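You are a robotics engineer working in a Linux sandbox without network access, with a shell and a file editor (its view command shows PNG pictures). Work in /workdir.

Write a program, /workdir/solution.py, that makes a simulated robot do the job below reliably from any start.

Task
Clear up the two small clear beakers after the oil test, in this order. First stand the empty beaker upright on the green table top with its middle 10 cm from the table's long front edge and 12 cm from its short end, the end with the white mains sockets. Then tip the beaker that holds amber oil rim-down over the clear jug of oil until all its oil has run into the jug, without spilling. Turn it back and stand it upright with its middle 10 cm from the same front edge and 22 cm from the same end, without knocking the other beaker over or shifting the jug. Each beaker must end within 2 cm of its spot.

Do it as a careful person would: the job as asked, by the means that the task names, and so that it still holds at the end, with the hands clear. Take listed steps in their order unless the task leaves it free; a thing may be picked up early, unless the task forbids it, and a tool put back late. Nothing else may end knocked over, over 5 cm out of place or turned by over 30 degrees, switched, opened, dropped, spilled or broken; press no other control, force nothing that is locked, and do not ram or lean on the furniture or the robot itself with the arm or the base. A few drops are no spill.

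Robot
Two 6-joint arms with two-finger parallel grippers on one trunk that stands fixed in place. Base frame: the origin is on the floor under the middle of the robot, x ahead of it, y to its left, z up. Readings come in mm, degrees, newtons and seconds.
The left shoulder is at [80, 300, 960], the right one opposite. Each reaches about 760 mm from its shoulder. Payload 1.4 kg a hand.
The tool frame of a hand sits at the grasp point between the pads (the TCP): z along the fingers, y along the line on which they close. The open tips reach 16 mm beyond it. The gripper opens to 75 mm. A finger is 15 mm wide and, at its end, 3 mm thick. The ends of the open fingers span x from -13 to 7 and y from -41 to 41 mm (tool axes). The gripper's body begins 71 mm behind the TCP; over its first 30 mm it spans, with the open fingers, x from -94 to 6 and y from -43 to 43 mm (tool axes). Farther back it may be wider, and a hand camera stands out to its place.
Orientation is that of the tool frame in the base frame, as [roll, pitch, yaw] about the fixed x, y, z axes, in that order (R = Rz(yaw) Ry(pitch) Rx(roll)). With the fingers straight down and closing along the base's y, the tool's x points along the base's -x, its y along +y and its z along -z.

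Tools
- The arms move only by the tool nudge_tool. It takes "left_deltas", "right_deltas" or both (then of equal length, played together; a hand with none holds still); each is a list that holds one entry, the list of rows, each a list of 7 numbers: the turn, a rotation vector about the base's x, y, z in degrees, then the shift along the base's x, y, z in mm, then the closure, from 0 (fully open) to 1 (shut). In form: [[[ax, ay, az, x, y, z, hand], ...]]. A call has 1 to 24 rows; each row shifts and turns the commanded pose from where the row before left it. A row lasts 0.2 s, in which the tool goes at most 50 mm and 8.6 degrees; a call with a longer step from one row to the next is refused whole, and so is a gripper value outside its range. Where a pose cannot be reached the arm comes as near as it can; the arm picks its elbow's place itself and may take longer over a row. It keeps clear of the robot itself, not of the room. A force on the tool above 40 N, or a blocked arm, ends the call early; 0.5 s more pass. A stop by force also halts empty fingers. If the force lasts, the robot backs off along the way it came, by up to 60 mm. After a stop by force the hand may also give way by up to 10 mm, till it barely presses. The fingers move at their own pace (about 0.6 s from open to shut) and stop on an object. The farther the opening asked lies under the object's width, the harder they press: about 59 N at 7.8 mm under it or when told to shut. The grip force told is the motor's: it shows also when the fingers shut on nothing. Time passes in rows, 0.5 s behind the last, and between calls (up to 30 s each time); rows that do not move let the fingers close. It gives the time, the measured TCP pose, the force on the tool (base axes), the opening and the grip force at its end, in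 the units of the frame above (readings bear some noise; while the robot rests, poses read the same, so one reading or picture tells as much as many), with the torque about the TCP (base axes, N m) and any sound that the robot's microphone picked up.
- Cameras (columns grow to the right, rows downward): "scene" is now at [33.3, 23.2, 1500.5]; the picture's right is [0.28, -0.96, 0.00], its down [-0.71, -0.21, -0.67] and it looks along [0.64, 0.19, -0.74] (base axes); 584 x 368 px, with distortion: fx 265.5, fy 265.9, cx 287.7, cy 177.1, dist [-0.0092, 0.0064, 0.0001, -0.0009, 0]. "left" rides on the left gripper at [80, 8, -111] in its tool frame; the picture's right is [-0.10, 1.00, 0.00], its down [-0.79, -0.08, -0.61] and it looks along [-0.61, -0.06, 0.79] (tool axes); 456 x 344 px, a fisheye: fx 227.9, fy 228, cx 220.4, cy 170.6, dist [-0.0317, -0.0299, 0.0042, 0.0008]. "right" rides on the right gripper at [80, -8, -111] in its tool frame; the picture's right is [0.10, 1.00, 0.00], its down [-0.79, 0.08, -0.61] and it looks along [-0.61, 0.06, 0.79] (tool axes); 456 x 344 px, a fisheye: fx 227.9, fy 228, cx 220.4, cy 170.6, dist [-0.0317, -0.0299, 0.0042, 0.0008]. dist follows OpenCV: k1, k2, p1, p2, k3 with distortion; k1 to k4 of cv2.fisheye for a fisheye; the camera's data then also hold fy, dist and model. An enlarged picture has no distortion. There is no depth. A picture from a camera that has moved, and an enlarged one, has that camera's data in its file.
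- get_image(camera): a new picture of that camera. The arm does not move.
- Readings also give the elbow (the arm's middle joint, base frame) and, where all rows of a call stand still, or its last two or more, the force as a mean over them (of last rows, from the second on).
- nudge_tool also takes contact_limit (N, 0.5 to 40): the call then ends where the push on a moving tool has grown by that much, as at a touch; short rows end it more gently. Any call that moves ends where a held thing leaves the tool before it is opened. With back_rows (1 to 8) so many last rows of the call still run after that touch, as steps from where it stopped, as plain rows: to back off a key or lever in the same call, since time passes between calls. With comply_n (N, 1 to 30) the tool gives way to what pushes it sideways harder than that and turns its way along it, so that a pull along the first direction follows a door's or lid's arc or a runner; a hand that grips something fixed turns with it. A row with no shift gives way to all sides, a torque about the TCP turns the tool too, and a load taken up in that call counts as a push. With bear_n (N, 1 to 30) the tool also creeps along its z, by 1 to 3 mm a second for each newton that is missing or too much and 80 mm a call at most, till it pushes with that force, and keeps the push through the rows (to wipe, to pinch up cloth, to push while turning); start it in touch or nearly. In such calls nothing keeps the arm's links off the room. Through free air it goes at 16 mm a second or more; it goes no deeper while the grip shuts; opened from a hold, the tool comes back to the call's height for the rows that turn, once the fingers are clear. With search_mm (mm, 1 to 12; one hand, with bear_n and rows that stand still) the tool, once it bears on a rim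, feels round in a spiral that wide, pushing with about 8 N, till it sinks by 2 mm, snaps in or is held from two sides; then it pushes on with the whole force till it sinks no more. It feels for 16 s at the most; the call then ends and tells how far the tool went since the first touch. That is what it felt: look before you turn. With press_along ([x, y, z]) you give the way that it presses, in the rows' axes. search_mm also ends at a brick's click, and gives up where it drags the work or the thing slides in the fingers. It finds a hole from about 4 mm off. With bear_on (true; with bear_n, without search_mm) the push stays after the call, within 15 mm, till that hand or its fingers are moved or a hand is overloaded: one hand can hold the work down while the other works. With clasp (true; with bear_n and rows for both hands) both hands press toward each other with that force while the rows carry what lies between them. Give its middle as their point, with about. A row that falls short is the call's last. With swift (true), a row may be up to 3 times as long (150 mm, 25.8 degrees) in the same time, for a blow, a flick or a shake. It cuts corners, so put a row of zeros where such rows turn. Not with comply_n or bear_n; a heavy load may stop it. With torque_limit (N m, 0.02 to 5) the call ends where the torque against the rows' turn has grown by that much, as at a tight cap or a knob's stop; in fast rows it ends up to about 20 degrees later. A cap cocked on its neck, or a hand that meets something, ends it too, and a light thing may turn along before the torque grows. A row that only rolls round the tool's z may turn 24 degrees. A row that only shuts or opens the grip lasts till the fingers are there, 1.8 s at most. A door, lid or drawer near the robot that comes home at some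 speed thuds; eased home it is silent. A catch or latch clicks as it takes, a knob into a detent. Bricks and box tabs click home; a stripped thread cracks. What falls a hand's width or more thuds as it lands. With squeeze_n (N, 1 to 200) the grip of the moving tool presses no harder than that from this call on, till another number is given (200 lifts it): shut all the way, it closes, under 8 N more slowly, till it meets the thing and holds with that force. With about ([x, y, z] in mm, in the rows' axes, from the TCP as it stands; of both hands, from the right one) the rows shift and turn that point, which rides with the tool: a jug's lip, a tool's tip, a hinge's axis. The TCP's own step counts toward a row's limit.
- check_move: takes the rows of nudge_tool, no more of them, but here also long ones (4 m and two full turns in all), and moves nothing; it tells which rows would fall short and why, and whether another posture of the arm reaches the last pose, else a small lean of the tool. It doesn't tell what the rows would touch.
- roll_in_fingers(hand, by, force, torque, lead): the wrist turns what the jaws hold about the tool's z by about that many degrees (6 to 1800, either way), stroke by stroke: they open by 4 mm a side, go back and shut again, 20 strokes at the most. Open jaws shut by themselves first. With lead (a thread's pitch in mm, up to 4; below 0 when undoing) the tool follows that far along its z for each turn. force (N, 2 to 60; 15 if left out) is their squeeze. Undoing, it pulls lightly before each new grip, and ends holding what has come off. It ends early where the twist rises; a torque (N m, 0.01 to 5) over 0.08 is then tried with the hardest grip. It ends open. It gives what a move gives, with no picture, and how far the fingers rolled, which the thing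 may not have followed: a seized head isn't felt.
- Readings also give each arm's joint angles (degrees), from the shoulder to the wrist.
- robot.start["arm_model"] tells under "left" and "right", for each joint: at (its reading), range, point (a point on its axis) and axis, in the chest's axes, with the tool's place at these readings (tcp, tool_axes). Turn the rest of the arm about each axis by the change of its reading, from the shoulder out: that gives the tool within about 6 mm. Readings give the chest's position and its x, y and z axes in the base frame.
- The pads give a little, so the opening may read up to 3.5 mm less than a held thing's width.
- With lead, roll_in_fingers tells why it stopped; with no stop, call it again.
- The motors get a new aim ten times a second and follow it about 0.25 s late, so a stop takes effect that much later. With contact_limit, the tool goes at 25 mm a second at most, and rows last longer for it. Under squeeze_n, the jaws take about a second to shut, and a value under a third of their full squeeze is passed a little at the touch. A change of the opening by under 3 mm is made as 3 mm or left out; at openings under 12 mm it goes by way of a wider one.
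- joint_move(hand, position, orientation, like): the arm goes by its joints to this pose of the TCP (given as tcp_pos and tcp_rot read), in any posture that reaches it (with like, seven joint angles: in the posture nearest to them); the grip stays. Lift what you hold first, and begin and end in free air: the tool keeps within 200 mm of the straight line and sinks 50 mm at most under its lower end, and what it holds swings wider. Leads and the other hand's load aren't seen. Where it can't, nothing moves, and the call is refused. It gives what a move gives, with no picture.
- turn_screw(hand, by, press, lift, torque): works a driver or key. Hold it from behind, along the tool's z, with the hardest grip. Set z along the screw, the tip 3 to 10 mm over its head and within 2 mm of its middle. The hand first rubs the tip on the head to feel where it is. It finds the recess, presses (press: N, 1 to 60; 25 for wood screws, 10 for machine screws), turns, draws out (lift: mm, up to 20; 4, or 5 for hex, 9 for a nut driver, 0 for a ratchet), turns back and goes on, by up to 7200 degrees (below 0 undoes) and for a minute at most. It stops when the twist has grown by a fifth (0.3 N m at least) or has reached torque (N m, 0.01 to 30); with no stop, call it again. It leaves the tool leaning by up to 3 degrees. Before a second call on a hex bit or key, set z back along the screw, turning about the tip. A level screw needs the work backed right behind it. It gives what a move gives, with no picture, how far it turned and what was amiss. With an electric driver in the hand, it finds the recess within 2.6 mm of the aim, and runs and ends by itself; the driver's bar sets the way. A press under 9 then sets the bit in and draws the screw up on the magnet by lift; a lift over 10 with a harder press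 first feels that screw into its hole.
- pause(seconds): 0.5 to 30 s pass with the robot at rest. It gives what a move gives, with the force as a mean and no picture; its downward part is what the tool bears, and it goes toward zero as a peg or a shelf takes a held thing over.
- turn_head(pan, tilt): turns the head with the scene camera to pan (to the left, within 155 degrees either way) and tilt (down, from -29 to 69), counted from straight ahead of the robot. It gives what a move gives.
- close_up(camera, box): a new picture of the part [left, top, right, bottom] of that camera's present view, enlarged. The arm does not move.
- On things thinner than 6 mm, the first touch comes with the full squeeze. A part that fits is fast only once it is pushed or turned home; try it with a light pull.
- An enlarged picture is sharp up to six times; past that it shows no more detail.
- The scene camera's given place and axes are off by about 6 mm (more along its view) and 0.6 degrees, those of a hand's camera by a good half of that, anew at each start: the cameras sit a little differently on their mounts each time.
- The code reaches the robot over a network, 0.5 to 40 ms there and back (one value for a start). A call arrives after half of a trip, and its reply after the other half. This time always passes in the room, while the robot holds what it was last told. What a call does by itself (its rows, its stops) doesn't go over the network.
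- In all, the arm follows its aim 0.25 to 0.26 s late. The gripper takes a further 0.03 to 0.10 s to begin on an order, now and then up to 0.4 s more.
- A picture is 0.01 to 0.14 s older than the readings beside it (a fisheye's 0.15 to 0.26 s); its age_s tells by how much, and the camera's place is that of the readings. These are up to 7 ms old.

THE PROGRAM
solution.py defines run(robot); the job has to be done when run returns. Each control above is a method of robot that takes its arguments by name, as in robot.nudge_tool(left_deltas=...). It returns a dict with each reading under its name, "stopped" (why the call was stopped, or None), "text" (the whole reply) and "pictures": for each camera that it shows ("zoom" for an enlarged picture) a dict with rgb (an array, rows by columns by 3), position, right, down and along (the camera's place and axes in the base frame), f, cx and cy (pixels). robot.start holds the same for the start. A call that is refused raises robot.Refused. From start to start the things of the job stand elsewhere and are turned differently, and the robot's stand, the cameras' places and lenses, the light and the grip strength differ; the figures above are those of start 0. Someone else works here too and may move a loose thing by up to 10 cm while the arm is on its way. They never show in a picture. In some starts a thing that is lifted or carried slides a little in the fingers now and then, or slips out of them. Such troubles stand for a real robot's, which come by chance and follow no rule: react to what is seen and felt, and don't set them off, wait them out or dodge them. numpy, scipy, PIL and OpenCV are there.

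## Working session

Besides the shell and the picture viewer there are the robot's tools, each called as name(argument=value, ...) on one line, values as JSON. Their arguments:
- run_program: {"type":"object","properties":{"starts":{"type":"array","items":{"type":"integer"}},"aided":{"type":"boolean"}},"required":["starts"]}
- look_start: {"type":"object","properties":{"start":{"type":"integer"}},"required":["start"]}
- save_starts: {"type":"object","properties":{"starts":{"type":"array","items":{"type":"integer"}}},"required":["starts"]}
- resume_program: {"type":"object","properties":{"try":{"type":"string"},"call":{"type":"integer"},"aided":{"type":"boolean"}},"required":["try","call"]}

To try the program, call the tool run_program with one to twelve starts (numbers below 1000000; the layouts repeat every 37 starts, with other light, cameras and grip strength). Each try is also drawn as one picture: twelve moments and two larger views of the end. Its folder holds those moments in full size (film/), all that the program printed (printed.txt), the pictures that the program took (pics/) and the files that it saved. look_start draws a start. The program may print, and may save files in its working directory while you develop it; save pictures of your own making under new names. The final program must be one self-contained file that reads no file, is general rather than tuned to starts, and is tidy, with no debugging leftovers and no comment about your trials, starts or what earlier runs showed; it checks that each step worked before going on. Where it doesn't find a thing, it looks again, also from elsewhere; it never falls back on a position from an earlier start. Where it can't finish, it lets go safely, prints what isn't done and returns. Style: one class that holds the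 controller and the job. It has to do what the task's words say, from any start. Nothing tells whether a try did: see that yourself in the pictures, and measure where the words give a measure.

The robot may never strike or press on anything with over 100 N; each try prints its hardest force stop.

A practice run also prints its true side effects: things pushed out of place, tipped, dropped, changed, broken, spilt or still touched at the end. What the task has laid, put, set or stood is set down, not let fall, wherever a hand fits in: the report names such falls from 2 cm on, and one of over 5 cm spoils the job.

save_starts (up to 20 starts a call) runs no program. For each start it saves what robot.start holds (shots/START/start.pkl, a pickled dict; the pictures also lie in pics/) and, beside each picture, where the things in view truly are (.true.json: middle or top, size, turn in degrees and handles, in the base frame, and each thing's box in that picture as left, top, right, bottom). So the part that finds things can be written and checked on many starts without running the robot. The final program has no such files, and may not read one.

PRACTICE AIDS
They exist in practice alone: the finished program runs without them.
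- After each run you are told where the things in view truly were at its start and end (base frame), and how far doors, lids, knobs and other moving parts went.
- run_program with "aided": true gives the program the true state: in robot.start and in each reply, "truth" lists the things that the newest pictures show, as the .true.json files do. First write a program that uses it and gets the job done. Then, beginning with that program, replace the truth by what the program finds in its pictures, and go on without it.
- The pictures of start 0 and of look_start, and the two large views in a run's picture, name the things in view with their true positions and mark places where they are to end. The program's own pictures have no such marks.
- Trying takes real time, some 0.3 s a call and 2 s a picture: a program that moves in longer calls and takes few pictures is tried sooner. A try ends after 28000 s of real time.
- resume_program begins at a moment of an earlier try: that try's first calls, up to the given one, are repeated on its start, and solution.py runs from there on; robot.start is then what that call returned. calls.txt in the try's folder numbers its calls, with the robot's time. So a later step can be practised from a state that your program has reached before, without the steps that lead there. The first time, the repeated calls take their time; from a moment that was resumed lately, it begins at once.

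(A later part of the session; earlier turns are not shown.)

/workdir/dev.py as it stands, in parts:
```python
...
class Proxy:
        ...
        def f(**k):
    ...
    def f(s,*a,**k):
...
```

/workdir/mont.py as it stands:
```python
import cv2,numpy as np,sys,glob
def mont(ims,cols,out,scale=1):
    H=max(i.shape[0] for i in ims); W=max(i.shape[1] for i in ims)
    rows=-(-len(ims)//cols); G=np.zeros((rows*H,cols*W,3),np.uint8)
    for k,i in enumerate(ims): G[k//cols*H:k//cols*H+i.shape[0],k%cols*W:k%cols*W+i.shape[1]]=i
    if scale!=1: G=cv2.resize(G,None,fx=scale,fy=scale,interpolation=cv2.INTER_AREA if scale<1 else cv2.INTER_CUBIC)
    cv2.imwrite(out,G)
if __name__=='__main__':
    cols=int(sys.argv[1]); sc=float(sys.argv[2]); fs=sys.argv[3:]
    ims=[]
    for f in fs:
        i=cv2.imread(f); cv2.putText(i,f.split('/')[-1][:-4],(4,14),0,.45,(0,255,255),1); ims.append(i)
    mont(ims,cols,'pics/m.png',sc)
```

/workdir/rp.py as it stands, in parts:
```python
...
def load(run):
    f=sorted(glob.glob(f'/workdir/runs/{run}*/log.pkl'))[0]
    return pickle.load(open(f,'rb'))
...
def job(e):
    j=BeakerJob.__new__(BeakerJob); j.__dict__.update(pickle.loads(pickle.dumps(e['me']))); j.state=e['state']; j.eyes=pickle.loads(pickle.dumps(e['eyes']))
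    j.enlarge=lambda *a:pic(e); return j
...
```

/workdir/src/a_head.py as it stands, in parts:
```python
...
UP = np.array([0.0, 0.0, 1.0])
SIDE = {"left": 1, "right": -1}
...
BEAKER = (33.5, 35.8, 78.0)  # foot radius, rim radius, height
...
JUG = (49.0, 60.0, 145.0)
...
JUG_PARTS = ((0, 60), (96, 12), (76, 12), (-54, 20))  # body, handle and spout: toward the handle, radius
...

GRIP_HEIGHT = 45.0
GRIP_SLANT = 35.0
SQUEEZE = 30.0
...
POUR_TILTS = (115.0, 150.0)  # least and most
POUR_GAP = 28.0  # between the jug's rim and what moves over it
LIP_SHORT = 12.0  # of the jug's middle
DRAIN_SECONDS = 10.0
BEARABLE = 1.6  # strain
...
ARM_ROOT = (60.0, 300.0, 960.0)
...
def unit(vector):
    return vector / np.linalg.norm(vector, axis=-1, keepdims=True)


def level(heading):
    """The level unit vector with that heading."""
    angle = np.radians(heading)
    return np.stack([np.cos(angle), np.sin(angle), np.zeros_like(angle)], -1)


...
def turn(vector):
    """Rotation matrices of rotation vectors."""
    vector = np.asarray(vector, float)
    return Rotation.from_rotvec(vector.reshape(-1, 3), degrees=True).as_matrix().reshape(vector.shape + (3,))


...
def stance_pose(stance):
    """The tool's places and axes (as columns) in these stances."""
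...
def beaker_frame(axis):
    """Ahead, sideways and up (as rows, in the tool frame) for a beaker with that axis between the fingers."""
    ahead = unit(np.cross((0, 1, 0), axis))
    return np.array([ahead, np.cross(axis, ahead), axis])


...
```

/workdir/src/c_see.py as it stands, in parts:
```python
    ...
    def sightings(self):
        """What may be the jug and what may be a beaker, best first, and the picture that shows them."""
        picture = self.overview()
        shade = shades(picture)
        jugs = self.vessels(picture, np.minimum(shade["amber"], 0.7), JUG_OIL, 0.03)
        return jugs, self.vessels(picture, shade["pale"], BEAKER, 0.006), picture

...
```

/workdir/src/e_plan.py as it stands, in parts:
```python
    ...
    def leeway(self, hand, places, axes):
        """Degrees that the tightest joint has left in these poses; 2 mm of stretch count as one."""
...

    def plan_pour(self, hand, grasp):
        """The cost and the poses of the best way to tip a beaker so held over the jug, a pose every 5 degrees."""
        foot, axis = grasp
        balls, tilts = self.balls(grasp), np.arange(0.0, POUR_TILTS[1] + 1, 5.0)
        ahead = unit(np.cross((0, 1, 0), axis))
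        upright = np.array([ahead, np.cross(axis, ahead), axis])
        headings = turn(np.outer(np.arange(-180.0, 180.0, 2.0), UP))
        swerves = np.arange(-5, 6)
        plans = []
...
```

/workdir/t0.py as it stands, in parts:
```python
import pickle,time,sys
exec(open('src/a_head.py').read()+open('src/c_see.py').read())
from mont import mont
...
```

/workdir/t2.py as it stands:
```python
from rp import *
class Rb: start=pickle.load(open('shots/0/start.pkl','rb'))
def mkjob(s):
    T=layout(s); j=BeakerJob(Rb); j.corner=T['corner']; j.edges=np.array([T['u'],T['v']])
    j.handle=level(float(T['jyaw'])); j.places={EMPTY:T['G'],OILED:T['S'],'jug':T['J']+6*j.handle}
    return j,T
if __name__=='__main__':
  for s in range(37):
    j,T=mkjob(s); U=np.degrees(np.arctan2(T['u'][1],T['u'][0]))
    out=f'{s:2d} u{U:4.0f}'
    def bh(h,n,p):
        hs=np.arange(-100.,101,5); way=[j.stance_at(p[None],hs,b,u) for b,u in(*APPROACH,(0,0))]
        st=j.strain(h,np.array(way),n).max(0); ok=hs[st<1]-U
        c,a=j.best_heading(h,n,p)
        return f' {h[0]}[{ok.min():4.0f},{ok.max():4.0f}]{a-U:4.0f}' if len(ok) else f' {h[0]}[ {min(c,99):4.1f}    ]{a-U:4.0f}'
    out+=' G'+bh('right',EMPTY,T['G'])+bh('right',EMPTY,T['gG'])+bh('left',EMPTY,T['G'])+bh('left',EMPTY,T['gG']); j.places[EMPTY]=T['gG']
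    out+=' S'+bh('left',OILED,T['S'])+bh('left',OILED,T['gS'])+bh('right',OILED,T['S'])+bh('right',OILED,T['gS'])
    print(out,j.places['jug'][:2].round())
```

View /workdir/pics/m.png

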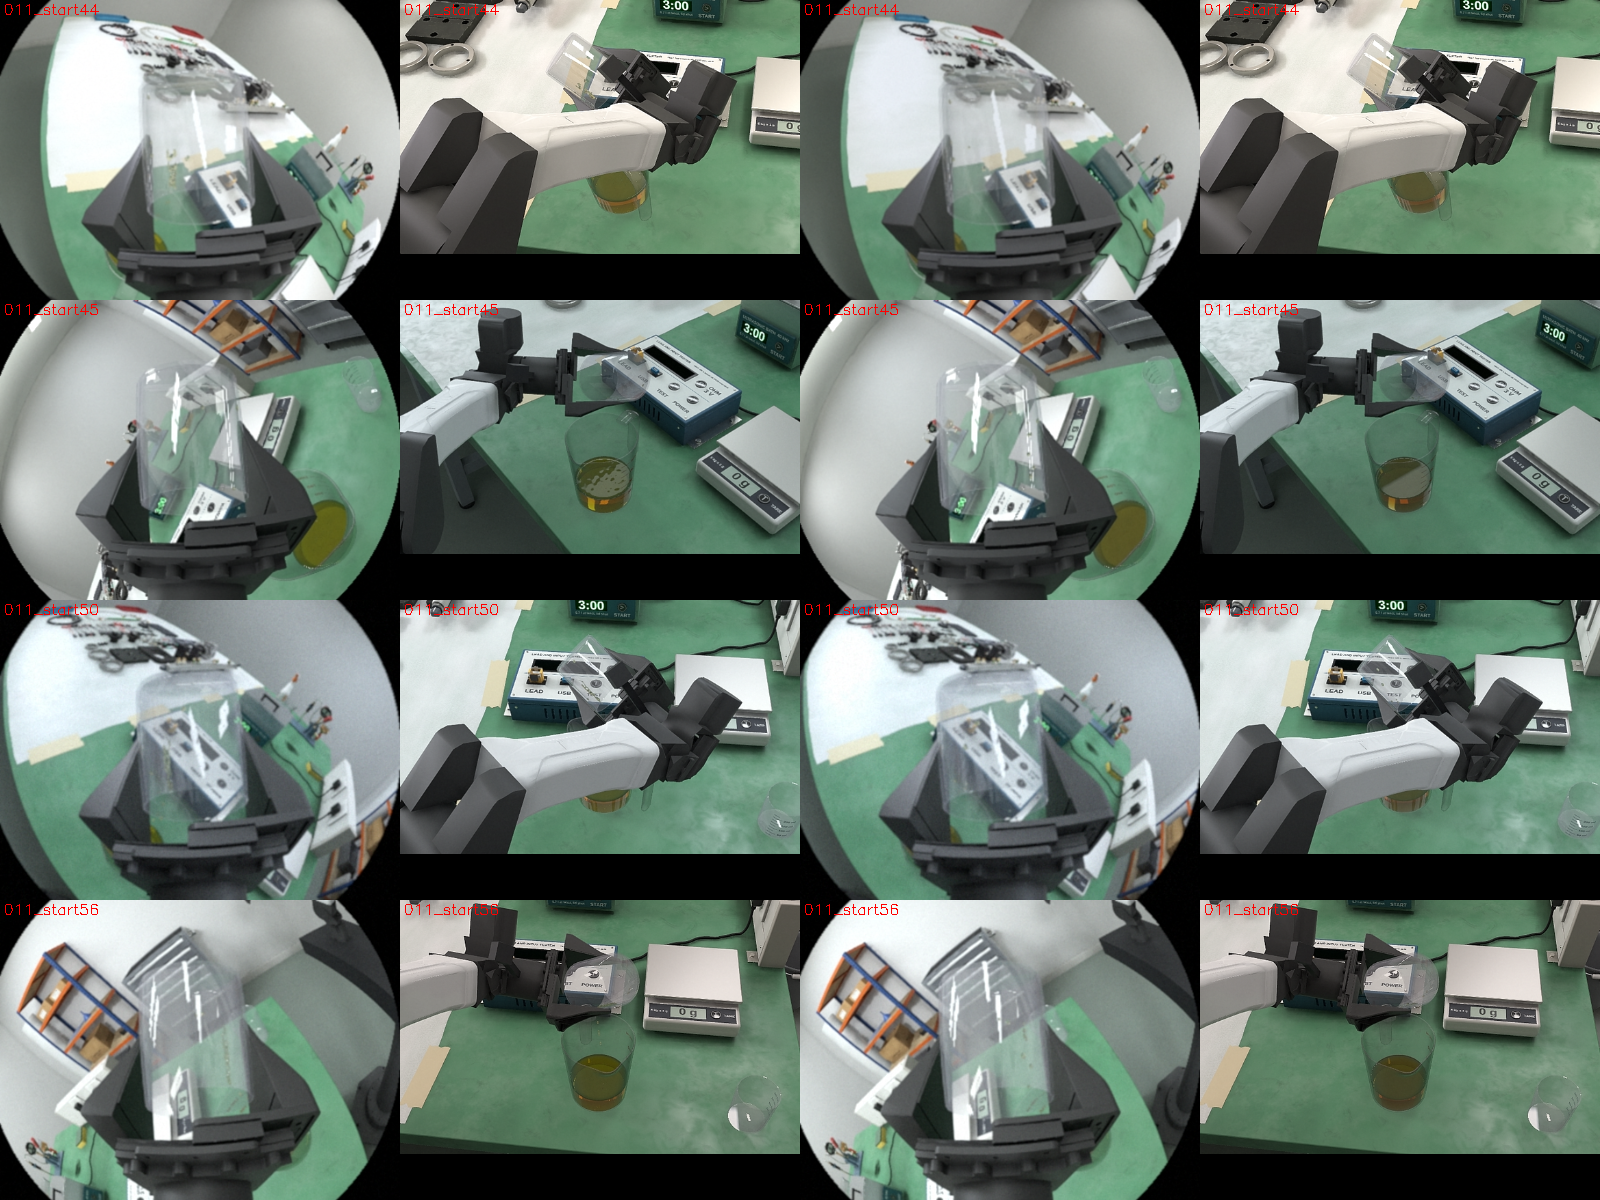

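```bash
cd /workdir && python3 - <<'E'
s=open('src/e_plan.py').read()
i=s.index('    def plan_pour')
s=s[:i]+'''    def tipping(self, hand, grasp, side, stretch, tilts, headings):
        """Poses (by tilt and heading) that tip the beaker over the part of its rim which lies that far to the side."""
        foot, axis = grasp
        nearer, gap = POUR_STRETCHES[stretch]
        upright, balls = beaker_frame(axis), self.balls(grasp)
        lip = foot + BEAKER[2] * axis + BEAKER[1] * level(side) @ upright
        axes = turn(np.outer(headings, UP)) @ (turn(np.outer(tilts, (0, 1, 0))) @ turn(-side * UP) @ upright)[:, None]
        homeward = unit((np.multiply(ARM_ROOT, (1, SIDE[hand], 1)) - self.places["jug"]) * (1, 1, 0))
        nearer += min(stretch, 2) * 45 * np.clip(1 - tilts / BRIMMING_TILT, 0, 1)
        places = nearer[:, None, None] * homeward - LIP_SHORT * level(headings) - axes @ lip
        middles = places[..., None, :] + balls[:, :3] @ np.swapaxes(axes, -1, -2)
        beside = np.min([np.linalg.norm(middles[..., :2] - out * self.handle[:2], axis=-1) - radius
                         for out, radius in JUG_PARTS], 0) - balls[:, 3] - gap
        places[..., 2] += JUG[2] + gap + (balls[:, 3] - middles[..., 2] - np.maximum(beside, 0)).max(-1)
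        return self.places["jug"] + places, axes

    def plan_pour(self, hand, grasp):
        """The strain and the poses of the best way to tip a beaker so held over the jug, a pose every 5 degrees."""
        tilts, headings = np.arange(0.0, POUR_TILTS[1] + 1, 5.0), np.arange(-180.0, 180.0, 3.0)
        swerves, plans = np.arange(-4, 5), []
        for stretch in range(len(POUR_STRETCHES)):
            for side in np.outer((45, 60) if stretch < 2 else (60, 66), (1, -1)).flat:
                places, axes = self.tipping(hand, grasp, side, stretch, tilts, headings)
                strain = np.exp(np.minimum(3 - self.leeway(hand, places, axes), 100) / 4)
                costs, choices = [strain[0] + abs(side) / 200 + (abs(side) > 60) + stretch ** 2 / 2], []
                for row in strain[1:]:
                    options = np.array([np.roll(costs[-1], swerve) + 0.007 * swerve ** 2 for swerve in swerves])
                    choices.append(swerves[options.argmin(0)])
                    costs.append(options.min(0) + row / 3)
                costs = np.array(costs) + np.interp(tilts, (0, *POUR_TILTS), (300, 3, 0))[:, None]
                last, heading = np.unravel_index(costs.argmin(), costs.shape)
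                path = [heading]
                for choice in choices[:last][::-1]:
                    path.insert(0, (path[0] - choice[path[0]]) % len(headings))
                path = np.arange(last + 1), path
                worst = strain[path].max() + 10 * (tilts[last] < POUR_TILTS[0])
                plans.append((worst > BEARABLE, costs.min(), worst, places[path], axes[path])); self.dbg=getattr(self,'dbg',[])+[(worst > BEARABLE,costs.min(),stretch,side)]
        return min(plans, key=lambda plan: plan[:2])[2:]

'''
open('src/e_plan.py','w').write(s)
s=open('src/a_head.py').read()
s=s.replace('''POUR_GAP = 28.0  # between the jug's rim and what moves over it
''','''BRIMMING_TILT = 55.0  # no oil runs out before it
POUR_STRETCHES = ((0, 28), (0, 25), (10, 20), (22, 15))  # for ever farther jugs: the aim's shift, the gap over the rim
''')
open('src/a_head.py','w').write(s)
E
cat > t3.py <<'E'
from t2 import *
for s in (eval(sys.argv[1]) if sys.argv[1:] else range(37)):
    j,T=mkjob(s); R=stance_pose([0,0,0,0,GRIP_SLANT])[1]; g=(-GRIP_HEIGHT*UP@R,UP@R); t=time.time()
    c,P,A=j.plan_pour('left',g); lw=j.leeway('left',P,A); hdg=lambda A:np.degrees(np.arctan2(-A[0,1],A[1,1]))
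    print(f'{s:2d} {c:.2f} tilt {5*len(P)-5} h0 {hdg(A[0]):.0f}',np.array(min(j.dbg)[1:]),lw.round().astype(int),f'{time.time()-t:.1f}s')
E
python3 t3.py
```

```text
 0 0.55 tilt 130 h0 51 [ 2.2  0.  45. ] [42 45 43 42 41 41 41 41 42 42 43 45 46 48 50 50 48 47 42 38 33 29 24 20 17 11  5] 0.6s
 1 0.59 tilt 130 h0 36 [ 2.2  0.  45. ] [43 46 44 43 42 41 41 41 41 42 43 44 45 47 49 51 49 47 42 37 33 28 24 20 16 11  5] 0.6s
 2 0.61 tilt 130 h0 33 [ 2.2  0.  45. ] [43 46 44 43 42 41 41 41 41 42 43 44 45 47 49 51 49 47 42 37 33 28 24 20 16 10  5] 0.6s
 3 0.94 tilt 120 h0 -42 [  6.   2. -60.] [42 37 32 28 23 20 16 13 10  8  6  6 10 14 18 23 26 27 26 24 22 19 14 10  3] 0.6s
 4 0.62 tilt 130 h0 48 [ 2.2  0.  45. ] [43 45 43 42 41 41 40 41 41 42 43 44 46 47 49 50 48 46 43 38 33 29 25 20 17 11  5] 0.6s
 5 0.68 tilt 130 h0 -33 [  2.3   0.  -45. ] [44 47 45 43 42 41 41 41 41 42 43 44 45 47 48 50 50 46 42 37 32 28 24 20 16 10  5] 0.7s
 6 0.54 tilt 130 h0 -33 [  2.2   0.  -45. ] [43 45 44 42 41 41 41 41 41 42 43 44 46 47 49 50 49 47 42 38 33 29 24 20 17 11  5] 0.6s
 7 0.61 tilt 130 h0 -51 [  2.2   0.  -45. ] [44 46 44 43 42 41 41 41 41 42 43 44 45 47 49 51 49 47 42 37 33 28 24 20 16 10  5] 0.6s
 8 0.26 tilt 120 h0 -3 [ 3.2  0.  60. ] [29 26 23 21 19 17 15 14 14 15 16 17 18 20 22 24 27 28 29 30 26 23 18 13  8] 0.6s
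 9 0.73 tilt 130 h0 36 [ 2.3  0.  45. ] [41 45 44 43 42 42 42 42 43 43 45 46 47 49 51 51 49 47 42 37 32 28 24 19 15 10  4] 0.6s
10 0.58 tilt 130 h0 39 [ 2.2  0.  45. ] [42 45 44 42 42 41 41 41 42 43 44 45 46 48 50 50 49 47 42 38 33 29 24 20 16 11  5] 0.6s
11 0.54 tilt 130 h0 -48 [  2.2   0.  -45. ] [42 45 43 42 41 41 41 41 42 43 44 45 47 49 51 50 48 46 43 38 33 29 24 20 17 11  5] 0.6s
12 0.68 tilt 130 h0 42 [ 2.3  0.  45. ] [44 47 45 43 42 41 41 41 41 42 43 44 45 47 49 51 50 46 42 37 32 28 24 20 16 10  5] 0.6s
13 0.67 tilt 130 h0 12 [ 2.3  0.  45. ] [34 31 29 27 25 24 24 23 23 24 24 25 26 27 29 30 32 33 33 32 32 28 23 19 16 10  5] 0.6s
14 0.56 tilt 130 h0 -42 [  2.2   0.  -45. ] [42 45 43 42 41 41 41 41 42 43 44 45 47 49 51 50 48 46 43 38 33 29 24 20 16 11  5] 0.6s
15 0.60 tilt 130 h0 -36 [  2.5   0.  -45. ] [38 34 30 26 23 20 17 15 13 12 12 14 16 18 20 23 25 28 28 28 29 28 26 21 16 10  5] 0.6s
16 0.57 tilt 130 h0 51 [ 2.2  0.  45. ] [43 46 44 42 41 41 41 41 41 42 43 44 46 47 49 51 49 47 42 38 33 28 24 20 16 11  5] 0.6s
17 0.62 tilt 130 h0 -57 [  2.2   0.  -45. ] [43 46 44 43 42 41 41 41 41 42 43 44 45 47 49 51 49 47 42 37 33 28 24 20 16 10  5] 0.6s
18 0.68 tilt 130 h0 63 [ 2.3  0.  45. ] [42 45 44 43 42 42 42 42 42 43 44 45 47 49 51 51 49 47 42 37 33 28 24 20 16 10  5] 0.6s
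19 0.58 tilt 130 h0 12 [ 2.2  0.  45. ] [37 34 32 30 29 28 28 28 28 28 29 30 32 33 35 37 39 40 40 37 33 28 24 20 16 11  5] 0.6s
20 0.58 tilt 130 h0 24 [ 2.2  0.  45. ] [40 42 41 41 41 41 41 42 43 44 45 46 48 50 50 49 47 46 43 38 33 29 24 20 16 11  5] 0.6s
21 0.64 tilt 130 h0 39 [ 2.2  0.  45. ] [39 40 40 40 40 40 40 41 42 44 45 47 49 50 49 47 46 44 43 39 34 29 25 21 17 11  5] 0.6s
22 0.58 tilt 130 h0 -27 [  2.2   0.  -45. ] [44 46 44 42 41 41 40 41 41 42 42 44 45 47 48 51 49 47 42 37 33 28 24 20 16 11  5] 0.6s
23 0.58 tilt 130 h0 48 [ 2.2  0.  45. ] [44 41 39 38 37 36 36 36 36 37 38 39 41 42 44 46 48 47 42 37 33 28 24 20 16 11  5] 0.6s
24 0.68 tilt 130 h0 24 [ 2.3  0.  45. ] [35 32 29 27 25 23 22 21 21 20 21 21 22 24 25 26 28 29 28 28 27 28 23 19 16 10  5] 0.6s
25 0.55 tilt 130 h0 15 [ 2.2  0.  45. ] [43 45 44 42 41 41 41 41 41 42 43 44 46 47 49 50 49 47 42 38 33 29 24 20 17 11  5] 0.6s
26 0.58 tilt 130 h0 18 [ 2.2  0.  45. ] [43 46 44 42 42 41 41 41 41 42 43 44 46 48 49 50 49 47 42 38 33 28 24 20 16 11  5] 0.6s
27 0.63 tilt 130 h0 51 [ 2.2  0.  45. ] [43 46 44 43 42 41 41 41 41 42 43 44 45 47 49 51 49 47 42 37 33 28 24 20 16 10  5] 0.6s
28 0.54 tilt 130 h0 39 [ 2.2  0.  45. ] [43 46 44 42 41 41 40 41 41 42 43 44 45 47 49 50 49 47 42 38 33 29 24 20 17 11  5] 0.6s
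29 0.65 tilt 130 h0 27 [ 2.2  0.  45. ] [44 42 40 38 37 36 36 36 36 37 38 39 40 42 44 46 48 46 42 37 32 28 24 20 16 10  5] 0.5s
30 0.38 tilt 120 h0 3 [ 4.  1. 60.] [37 32 28 24 21 18 15 12 11 10 10 11 14 17 20 23 27 29 27 25 22 19 17 13  7] 0.6s
31 0.62 tilt 130 h0 33 [ 2.2  0.  45. ] [44 46 44 43 42 41 41 41 41 41 42 43 45 46 48 50 50 47 42 37 33 28 24 20 16 10  5] 0.6s
32 16.29 tilt 115 h0 -12 [ 29.8   3.  -66. ] [47 39 32 25 18 11  5  0 -4 -7 -8 -8 -4  1  6 11 16 18 19 19 16 11  6  0] 0.6s
33 0.60 tilt 130 h0 30 [ 2.2  0.  45. ] [40 43 42 41 41 41 41 42 43 44 45 46 48 50 50 49 48 46 43 38 33 29 24 20 16 10  5] 0.6s
34 0.61 tilt 130 h0 30 [ 2.3  0.  45. ] [34 31 28 26 24 22 21 21 20 20 20 21 22 23 25 26 28 29 29 28 28 28 24 20 16 10  5] 0.5s
35 0.59 tilt 130 h0 -51 [  2.2   0.  -45. ] [43 46 44 43 42 41 41 41 41 42 43 44 45 47 49 51 49 47 42 37 33 28 24 20 16 11  5] 0.5s
36 0.66 tilt 130 h0 33 [ 2.3  0.  45. ] [41 45 43 42 42 42 42 42 43 43 45 46 47 49 51 50 49 47 42 37 33 28 24 20 16 10  5] 0.5s
```

```bash
cd /workdir && cat > t14.py <<'E'
from t2 import *
import rp
for s in (32,3):
  for slant,h,brim,short,st,deep in((35,45,55,12,(22,15),0),(35,45,60,12,(22,15),0),(30,48,60,12,(22,15),0),(28,50,60,12,(22,15),0),(35,38,60,12,(22,15),0),(35,45,60,20,(22,15),0),(35,45,60,0,(30,15),0),(35,45,60,12,(22,15),-5),(30,45,60,12,(22,15),-3)):
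    rp.BRIMMING_TILT=brim; rp.LIP_SHORT=short; rp.POUR_STRETCHES=(*POUR_STRETCHES[:3],st)
    j,T=mkjob(s); R=stance_pose([0,0,0,0,slant])[1]; g=(np.array([-deep,0,-h])@R,UP@R); t=time.time()
    c,P,A=j.plan_pour('left',g); lw=j.leeway('left',P,A); hdg=lambda A:np.degrees(np.arctan2(-A[0,1],A[1,1]))
    lip=P+A@g[0]+78*A@g[1]; ax=A@g[1]; dn=unit(-UP+ax*ax[:,2:]+1e-9); lip=lip+35.8*dn-j.places['jug']
    print(slant,h,brim,short,st,deep,f'{c:.2f} tilt {5*len(P)-5} h0 {hdg(A[0]):.0f}',np.array(min(j.dbg)[2:]),lw[8:].round().astype(int),lip[12].round(),unit(ax[12,:2]))
E
python3 t14.py
```

```text
35 45 55 12 (22, 15) 0 16.29 tilt 115 h0 -12 [  3 -66] [-4 -7 -8 -8 -4  1  6 11 16 18 19 19 16 11  6  0] [-16.  14. 200.] [-0.5 -0.9]
35 45 60 12 (22, 15) 0 6.96 tilt 115 h0 -15 [  3 -66] [-1 -3 -5 -5 -4  1  6 11 16 18 19 19 16 11  6  0] [-16.  14. 200.] [-0.5 -0.9]
30 48 60 12 (22, 15) 0 1.93 tilt 115 h0 -21 [  3 -66] [ 7  4  2  0  0  4  9 13 16 19 19 18 17 14 10  4] [-18.  15. 197.] [-0.3 -1. ]
28 50 60 12 (22, 15) 0 1.19 tilt 115 h0 -21 [  3 -66] [10  7  4  3  2  6 10 13 16 19 19 18 16 14 10  5] [-18.  15. 197.] [-0.3 -1. ]
35 38 60 12 (22, 15) 0 6.55 tilt 115 h0 -15 [  3 -66] [ 1 -2 -4 -5 -4  0  5 10 14 16 16 16 16 12  7  0] [-17.  14. 200.] [-0.4 -0.9]
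35 45 60 20 (22, 15) 0 5.86 tilt 115 h0 -15 [  3 -66] [ 1 -2 -3 -4 -4  1  5 10 13 16 16 16 16 12  7  0] [-15.  22. 191.] [-0.4 -0.9]
35 45 60 0 (30, 15) 0 2.15 tilt 115 h0 -24 [  3 -66] [ 1  0  0  0  2  7 12 17 20 22 21 21 17 13  8  1] [-30.   5. 200.] [-0.5 -0.9]
35 45 60 12 (22, 15) -5 4.72 tilt 115 h0 -18 [  3 -66] [ 1 -2 -3 -3 -2  2  8 13 17 19 19 19 16 12  8  1] [-16.  14. 200.] [-0.5 -0.9]
30 45 60 12 (22, 15) -3 1.45 tilt 115 h0 -21 [  3 -66] [ 9  6  3  2  2  5 10 14 17 20 20 20 18 14  9  4] [-18.  15. 197.] [-0.3 -1. ]
35 45 55 12 (22, 15) 0 0.94 tilt 120 h0 -42 [  2 -60] [10  8  6  6 10 14 18 23 26 27 26 24 22 19 14 10  3] [ -4.  13. 205.] [-0.5 -0.9]
35 45 60 12 (22, 15) 0 0.94 tilt 120 h0 -42 [  2 -60] [12 10  9  9 10 14 18 23 26 27 26 24 22 19 14 10  3] [ -4.  13. 205.] [-0.5 -0.9]
30 48 60 12 (22, 15) 0 0.45 tilt 120 h0 -30 [  1 -60] [ 8  7  6  7  8 12 15 19 23 26 25 23 21 19 16 10  6] [  4.  11. 210.] [-0.4 -0.9]
28 50 60 12 (22, 15) 0 0.31 tilt 120 h0 -33 [  1 -60] [11  9  8  9 10 13 16 19 23 25 27 25 23 20 16 11  8] [  4.  11. 210.] [-0.4 -0.9]
35 38 60 12 (22, 15) 0 1.10 tilt 120 h0 -42 [  2 -60] [14 12 10 10 10 13 17 21 24 25 23 22 19 17 15  9  3] [ -5.  14. 205.] [-0.4 -0.9]
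35 45 60 20 (22, 15) 0 0.89 tilt 120 h0 9 [ 2 60] [13 10  9  9 10 14 18 21 24 25 24 22 20 18 16 10  3] [-12. -17. 199.] [0.1 1. ]
35 45 60 0 (30, 15) 0 1.08 tilt 120 h0 15 [ 2 60] [12 11 10 10 11 15 19 23 27 27 26 24 21 19 15  9  3] [-10.   3. 205.] [0.1 1. ]
35 45 60 12 (22, 15) -5 0.85 tilt 120 h0 -42 [  2 -60] [14 12 11 11 11 14 19 23 26 27 25 23 20 18 15 10  4] [ -5.  14. 205.] [-0.4 -0.9]
30 45 60 12 (22, 15) -3 0.46 tilt 120 h0 -33 [  1 -60] [ 9  8  8  8  9 12 15 19 22 25 26 25 23 20 16 11  6] [  4.  11. 210.] [-0.4 -0.9]
```

```bash
cd /workdir && sed -i 's/^GRIP_HEIGHT = 45.0/GRIP_HEIGHT = 53.0/; s/^GRIP_SLANT = 35.0/GRIP_SLANT = 30.0/; s/^BRIMMING_TILT = 55.0/BRIMMING_TILT = 58.0/; s/(10, 20), (22, 15))/(12, 20), (28, 15))/' src/a_head.py && python3 t2.py | cut -c1-165 && python3 t3.py 0,3,8,30,32
```

```text
 0 u  90 G r[ -90,  10] -55 r[-145,  -5]-110 l[ -90, -60] -65 l[-185, -95]-120 S l[-170, -45] -80 l[-190, -80]-170 r[-105,  10] -70 r[-135, -80]-130 [503. 369.]
 1 u  90 G r[-115,  10] -70 r[-160, -20] -60 l[-115, -65] -70 l[  6.5    ]-145 S l[-125, -45] -70 l[-185, -95]-160 r[-110,  10] -70 r[-145, -80]-140 [517. 258.]
 2 u  90 G r[-105,  -5] -65 r[-145,  -5]-110 l[-105, -80] -90 l[-160, -95]-120 S l[-160, -60] -95 l[-190, -80]-165 r[-120, -20] -85 r[-135, -80]-130 [515. 236.]
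 3 u  45 G r[ -90,  15] -60 r[ -80,  40] -70 l[-140, -35] -55 l[-145, -25] -80 S l[-130, -20] -55 l[-145, -80]-140 r[ -65,  40] -55 r[  1.2    ] -75 [668. 134.]
 4 u  90 G r[-120,  10] -85 r[-145,  -5]-110 l[-150, -55] -85 l[-185, -95]-120 S l[-140, -35] -75 l[-190, -80]-170 r[ -90,  10] -65 r[-135, -80]-130 [515. 348.]
 5 u  90 G r[-115,  10] -85 r[-145,  -5]-110 l[-150, -55] -90 l[-185, -95]-120 S l[-125, -30] -55 l[-190, -80]-170 r[ -80,   5] -45 r[-135, -80]-130 [514. 361.]
 6 u  90 G r[-100,  -0] -55 r[-155, -15]-115 l[-100, -50] -60 l[-170,-115]-140 S l[-105, -35] -40 l[-190, -85]-165 r[ -80,  -0] -25 r[-140, -80]-135 [510. 370.]
 7 u  90 G r[-140,  -0] -85 r[-145,  -5]-110 l[-185, -80]-100 l[-155, -95]-120 S l[-135, -60] -90 l[-160, -80]-155 r[-120, -10] -80 r[-135, -80]-130 [514. 219.]
 8 u  45 G r[ -90,  20] -60 r[ -80,  40] -70 l[-130, -35] -70 l[-120, -25] -75 S l[-115, -45] -75 l[-130, -80] -95 r[ -70, -45] -65 r[  1.2    ] -75 [613. 115.]
 9 u  90 G r[-125,  10] -90 r[-145,  -5]-110 l[-130, -65] -90 l[-185, -95]-120 S l[-140, -50] -65 l[-190, -80]-165 r[-110,  10] -60 r[-135, -80]-130 [474. 255.]
10 u  90 G r[-120,   5] -70 r[-160, -20] -60 l[-120, -65] -75 l[  6.5    ]-145 S l[-135, -45] -80 l[-185, -95]-160 r[-105,  10] -80 r[-145, -80]-140 [503. 276.]
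11 u  90 G r[-135,  -0] -95 r[-160, -20] -60 l[-190, -75]-100 l[  6.5    ]-145 S l[-145, -50] -85 l[-185, -95]-160 r[-110,  10] -80 r[-145, -80]-140 [497. 260.]
12 u  90 G r[-115,   5] -85 r[-145,  -5]-110 l[-145, -55] -85 l[-185, -95]-120 S l[ -95, -35] -40 l[-190, -80]-170 r[ -85,   5] -20 r[-135, -80]-130 [516. 311.]
13 u  90 G r[-135, -20] -70 r[-120, -15] -70 l[ 52.0    ]-140 l[  1.3    ]-120 S l[-130, -80] -95 l[-140, -85]-100 r[-130, -60] -90 r[-140, -80] -95 [527.  71.]
14 u  90 G r[ -90,   5] -50 r[-155, -15]-115 l[ -90, -55] -65 l[-170,-115]-140 S l[-135, -45] -85 l[-190, -85]-165 r[-105,  10] -80 r[-140, -80]-135 [496. 305.]
15 u  90 G r[ -95, -20] -55 r[-125, -15] -75 l[ 29.4    ]-125 l[  2.3    ]-135 S l[-170, -70] -95 l[-170, -85]-155 r[-130, -35] -90 r[-135, -80]-130 [600. 203.]
16 u  90 G r[ -95,   5] -60 r[-145,  -5]-110 l[-100, -45] -60 l[-185, -95]-120 S l[-140, -35] -70 l[-190, -80]-170 r[ -85,   5] -55 r[-135, -80]-130 [510. 375.]
17 u  90 G r[ -65,  -5] -30 r[-125,  -5] -95 l[  3.1    ]-100 l[-125, -95]-110 S l[-155, -65] -95 l[-160, -80]-150 r[-125, -35] -90 r[-135, -80]-130 [501. 174.]
18 u  90 G r[-110,  10] -85 r[-135,  -0]-110 l[-185, -45] -85 l[-190, -80]-120 S l[-120, -30] -40 l[-190, -80]-170 r[ -65,  -5] -35 r[-125, -80] -95 [460. 453.]
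19 u  90 G r[-145, -15] -60 r[ -90,  -5] -15 l[  1.2    ]-140 l[  2.0    ] -95 S l[-140, -75]-130 l[-130, -80] -95 r[-135, -65]-130 r[-130, -80] -95 [511.  67.]
20 u  90 G r[ -90,  -5] -50 r[-145, -15] -45 l[  1.6    ] -95 l[-145,-105]-115 S l[-165, -70]-130 l[-165, -80]-155 r[-125, -10]-115 r[-135, -80]-130 [435. 160.]
21 u  90 G r[-130,   5] -95 r[-140, -10]-115 l[-150, -70] -95 l[-190, -90]-120 S l[-135, -55] -65 l[-190, -80]-165 r[-110,  10] -65 r[-130, -80] -95 [446. 254.]
22 u  90 G r[-110,   5] -80 r[-145,  -5]-110 l[-135, -50] -85 l[-185, -95]-120 S l[-150, -30] -55 l[-190, -80]-170 r[ -75,  -0] -45 r[-135, -80]-130 [510. 413.]
23 u  90 G r[ -90,  10] -10 r[-145,  -5]-110 l[ -90, -45] -75 l[-185, -95]-120 S l[-125, -30] -70 l[-190, -80]-170 r[ -80,  -0] -50 r[-135, -80]-130 [541. 366.]
24 u  90 G r[ -95,  -5] -15 r[-145, -15] -90 l[ -95, -75] -85 l[  2.2    ]-135 S l[-125, -55] -70 l[-165, -85]-155 r[-115, -15] -65 r[-135, -80]-130 [579. 201.]
25 u  90 G r[ -90, -10] -55 r[-105, -10] -20 l[  2.9    ]-105 l[-105, -90] -95 S l[-120, -90]-105 l[-125, -80] -95 r[-120, -90]-105 r[-125, -80] -95 [467.  95.]
26 u  90 G r[-135, -15] -60 r[-145, -15] -45 l[  1.7    ]-135 l[-155,-105]-120 S l[-150, -70]-120 l[-165, -80]-155 r[-130, -20]-115 r[-135, -80]-130 [475. 118.]
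27 u  90 G r[-120,  -0] -90 r[-155, -15]-115 l[-180, -60] -90 l[-170,-115]-140 S l[-130, -35] -50 l[-190, -85]-165 r[ -85,   5] -45 r[-140, -80]-135 [510. 379.]
28 u  90 G r[-105,  -0] -70 r[-160, -20] -60 l[-105, -75] -80 l[  6.5    ]-145 S l[-155, -55] -90 l[-185, -95]-160 r[-120,  10] -85 r[-145, -80]-140 [521. 279.]
29 u  90 G r[-105,  -0] -70 r[-150, -15]-120 l[-105, -75] -80 l[-180,-105]-135 S l[-155, -55] -95 l[-190, -80]-170 r[-120,  10] -85 r[-135, -80]-130 [534. 194.]
30 u  45 G r[ -85,  25] -55 r[   5,  40]  30 l[ -95, -25] -55 l[-145, -85]-105 S l[-130, -10] -45 l[-145, -80]-145 r[ -70,  50] -45 r[ -80, -80] -80 [642. 135.]
31 u  90 G r[-135,  -5] -80 r[-145,  -5]-110 l[-135, -90]-100 l[-165, -95]-120 S l[-155, -55] -95 l[-180, -80]-165 r[-120, -20] -85 r[-135, -80]-130 [520. 237.]
32 u  45 G r[ -80,  35] -40 r[  -0,  30]  20 l[-120, -20] -45 l[-145, -85]-105 S l[-125,  -5] -30 l[-145, -80]-145 r[ -45,  25] -15 r[ -85, -80] -85 [744. 190.]
33 u  90 G r[-120,  -5] -40 r[-150, -15]-120 l[-120, -85] -95 l[-155,-105]-135 S l[-160, -65]-125 l[-190, -80]-170 r[-120, -10]-110 r[-135, -80]-130 [452. 202.]
34 u  90 G r[-125, -10] -80 r[-155, -25] -90 l[-140, -80]-100 l[ 99.0    ]-140 S l[-130, -45] -70 l[  2.3    ]-135 r[-100,  -0] -65 r[-145, -80]-140 [587. 251.]
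35 u  90 G r[ -90,   5] -50 r[-145,  -5]-110 l[ -90, -65] -70 l[-185, -95]-120 S l[-140, -50] -75 l[-175, -80]-165 r[-110,  -5] -75 r[-135, -80]-130 [513. 222.]
36 u  90 G r[-135,  -0] -90 r[-135,  -0]-110 l[-190, -75] -95 l[-170, -80]-120 S l[-115, -50] -60 l[-165, -80]-155 r[-110,  10] -60 r[-125, -80] -95 [474. 230.]
 0 0.74 tilt 135 h0 48 [ 1.9  0.  45. ] [40 45 49 49 47 46 45 45 45 45 46 46 47 49 50 52 50 49 45 41 36 31 27 23 19 15 10  4] 0.5s
 3 0.62 tilt 120 h0 0 [ 4.8  1.  60. ] [37 32 28 23 19 15 12  9  7  5  5  6  8 12 15 19 23 26 25 24 21 19 16 10  6] 0.5s
 8 0.37 tilt 125 h0 -39 [  2.7   0.  -60. ] [33 30 27 25 23 22 21 20 20 20 20 21 22 23 24 25 27 28 28 28 29 25 21 17 12  7] 0.5s
30 0.72 tilt 125 h0 -3 [ 3.1  0.  60. ] [31 27 24 21 18 15 13 11 11 11 12 14 16 18 20 23 25 27 28 29 26 22 19 16 10  4] 0.5s
32 1.40 tilt 115 h0 -24 [ 11.   3. -66.] [48 42 36 30 25 20 16 12  8  5  3  2  3  7 11 15 18 20 20 19 17 15 10  5] 0.5s
```

```bash
cd /workdir && cat > t15.py <<'E'
from rp import *
for r in [f[5:] for p in sys.argv[1:] for f in sorted(glob.glob(f'runs/{p}*'))]:
    L=load(r)[:60]; out=r[4:]+' '
    for i,e in enumerate(L):
        if e['ctx'][-1:]==['anything_moved']:
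            j=job(e); j.view=dict(position=e['pic']['position']); J,B,_=j.sightings(); out+=e['ctx'][0][:3]+'('
            for n,p in j.places.items():
                if j.holder and n==j.held: continue
                m=[c for q,_,c in (J if n=='jug' else B) if np.linalg.norm(q-p)<10]
                out+=f'{n[0]}{100*m[0]:.0f}' if m else n[0]+'--'
            out+=') '
        if e['ctx'][-2:]==['pick_up','check_grasp']: out+=str(e['me']['offset'][e['cam']].round().astype(int).tolist())+' '
    print(out)
E
python3 t15.py 010 011
```

```text
start2 pic(j92e--o90) [-31, -5, 19] set(j92o90) pic(j73e81o--) [-11, -15, 4] pou(j--e80) pou(j92e79) set(j--e79) pic(j93e81o88) [-21, -24, 4] set(j--e79) pic(j77e81o81) [-20, -24, 4] set(j--e80) 
start37 pic(j87e--o94) pic(j87e94o94) pic(j88e95o94) pic(j88e47o94) pic(j87e50o94) pic(j87e49o94) pic(j87e48o94) pic(j87e50o94) pic(j87e50o94) pic(j87e48o94) 
start44 pic(j89e61o96) [3, 0, 1] set(j89o95) pic(j89e83o--) [5, 4, -10] pou(j--e83) pou(j89e83) set(j--e83) 
start45 pic(j90e49o84) [-1, 0, -1] set(j90o61) pic(j89e93o55) [-1, 0, -5] pou(j--e93) pou(j87e93) set(j--e94) pic(j46e90o94) [-4, -3, -3] set(j--e93) 
start50 pic(j89e51o84) [-8, -11, 10] set(j90o85) pic(j90e87o85) pic(j90e86o85) pic(j90e87o85) pic(j90e60o85) [-10, -10, 10] set(j90o84) pic(j--e87o45) [-4, -18, 0] 
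start56 pic(j91e--o80) [-11, -4, 1] set(j91o80) pic(j45e81o52) [-5, -6, -5] pou(j--e48) pou(j90e82) set(j--e53) 
start62 pic(j90e94o90) [-18, -8, 5] set(j90o90) pic(j--e88o62) pic(j49e88o90) [-20, -10, 6] pou(j--e89) pou(j90e89) set(j--e88) 
start67 pic(j93e--o92) [5, 4, -1] set(j93o68) pic(j94e91o--) [11, 1, -8] pou(j89e91) pou(j93e92) set(j--e92) 
start71 pic(j79e--o93) [-6, 7, 8] set(j78o92) pic(j--e89o--) [-2, 5, -2] pou(j--e88) pou(j79e88) set(j--e90) pic(j83e70o--) [-12, 8, 8] set(j83e--) 
```

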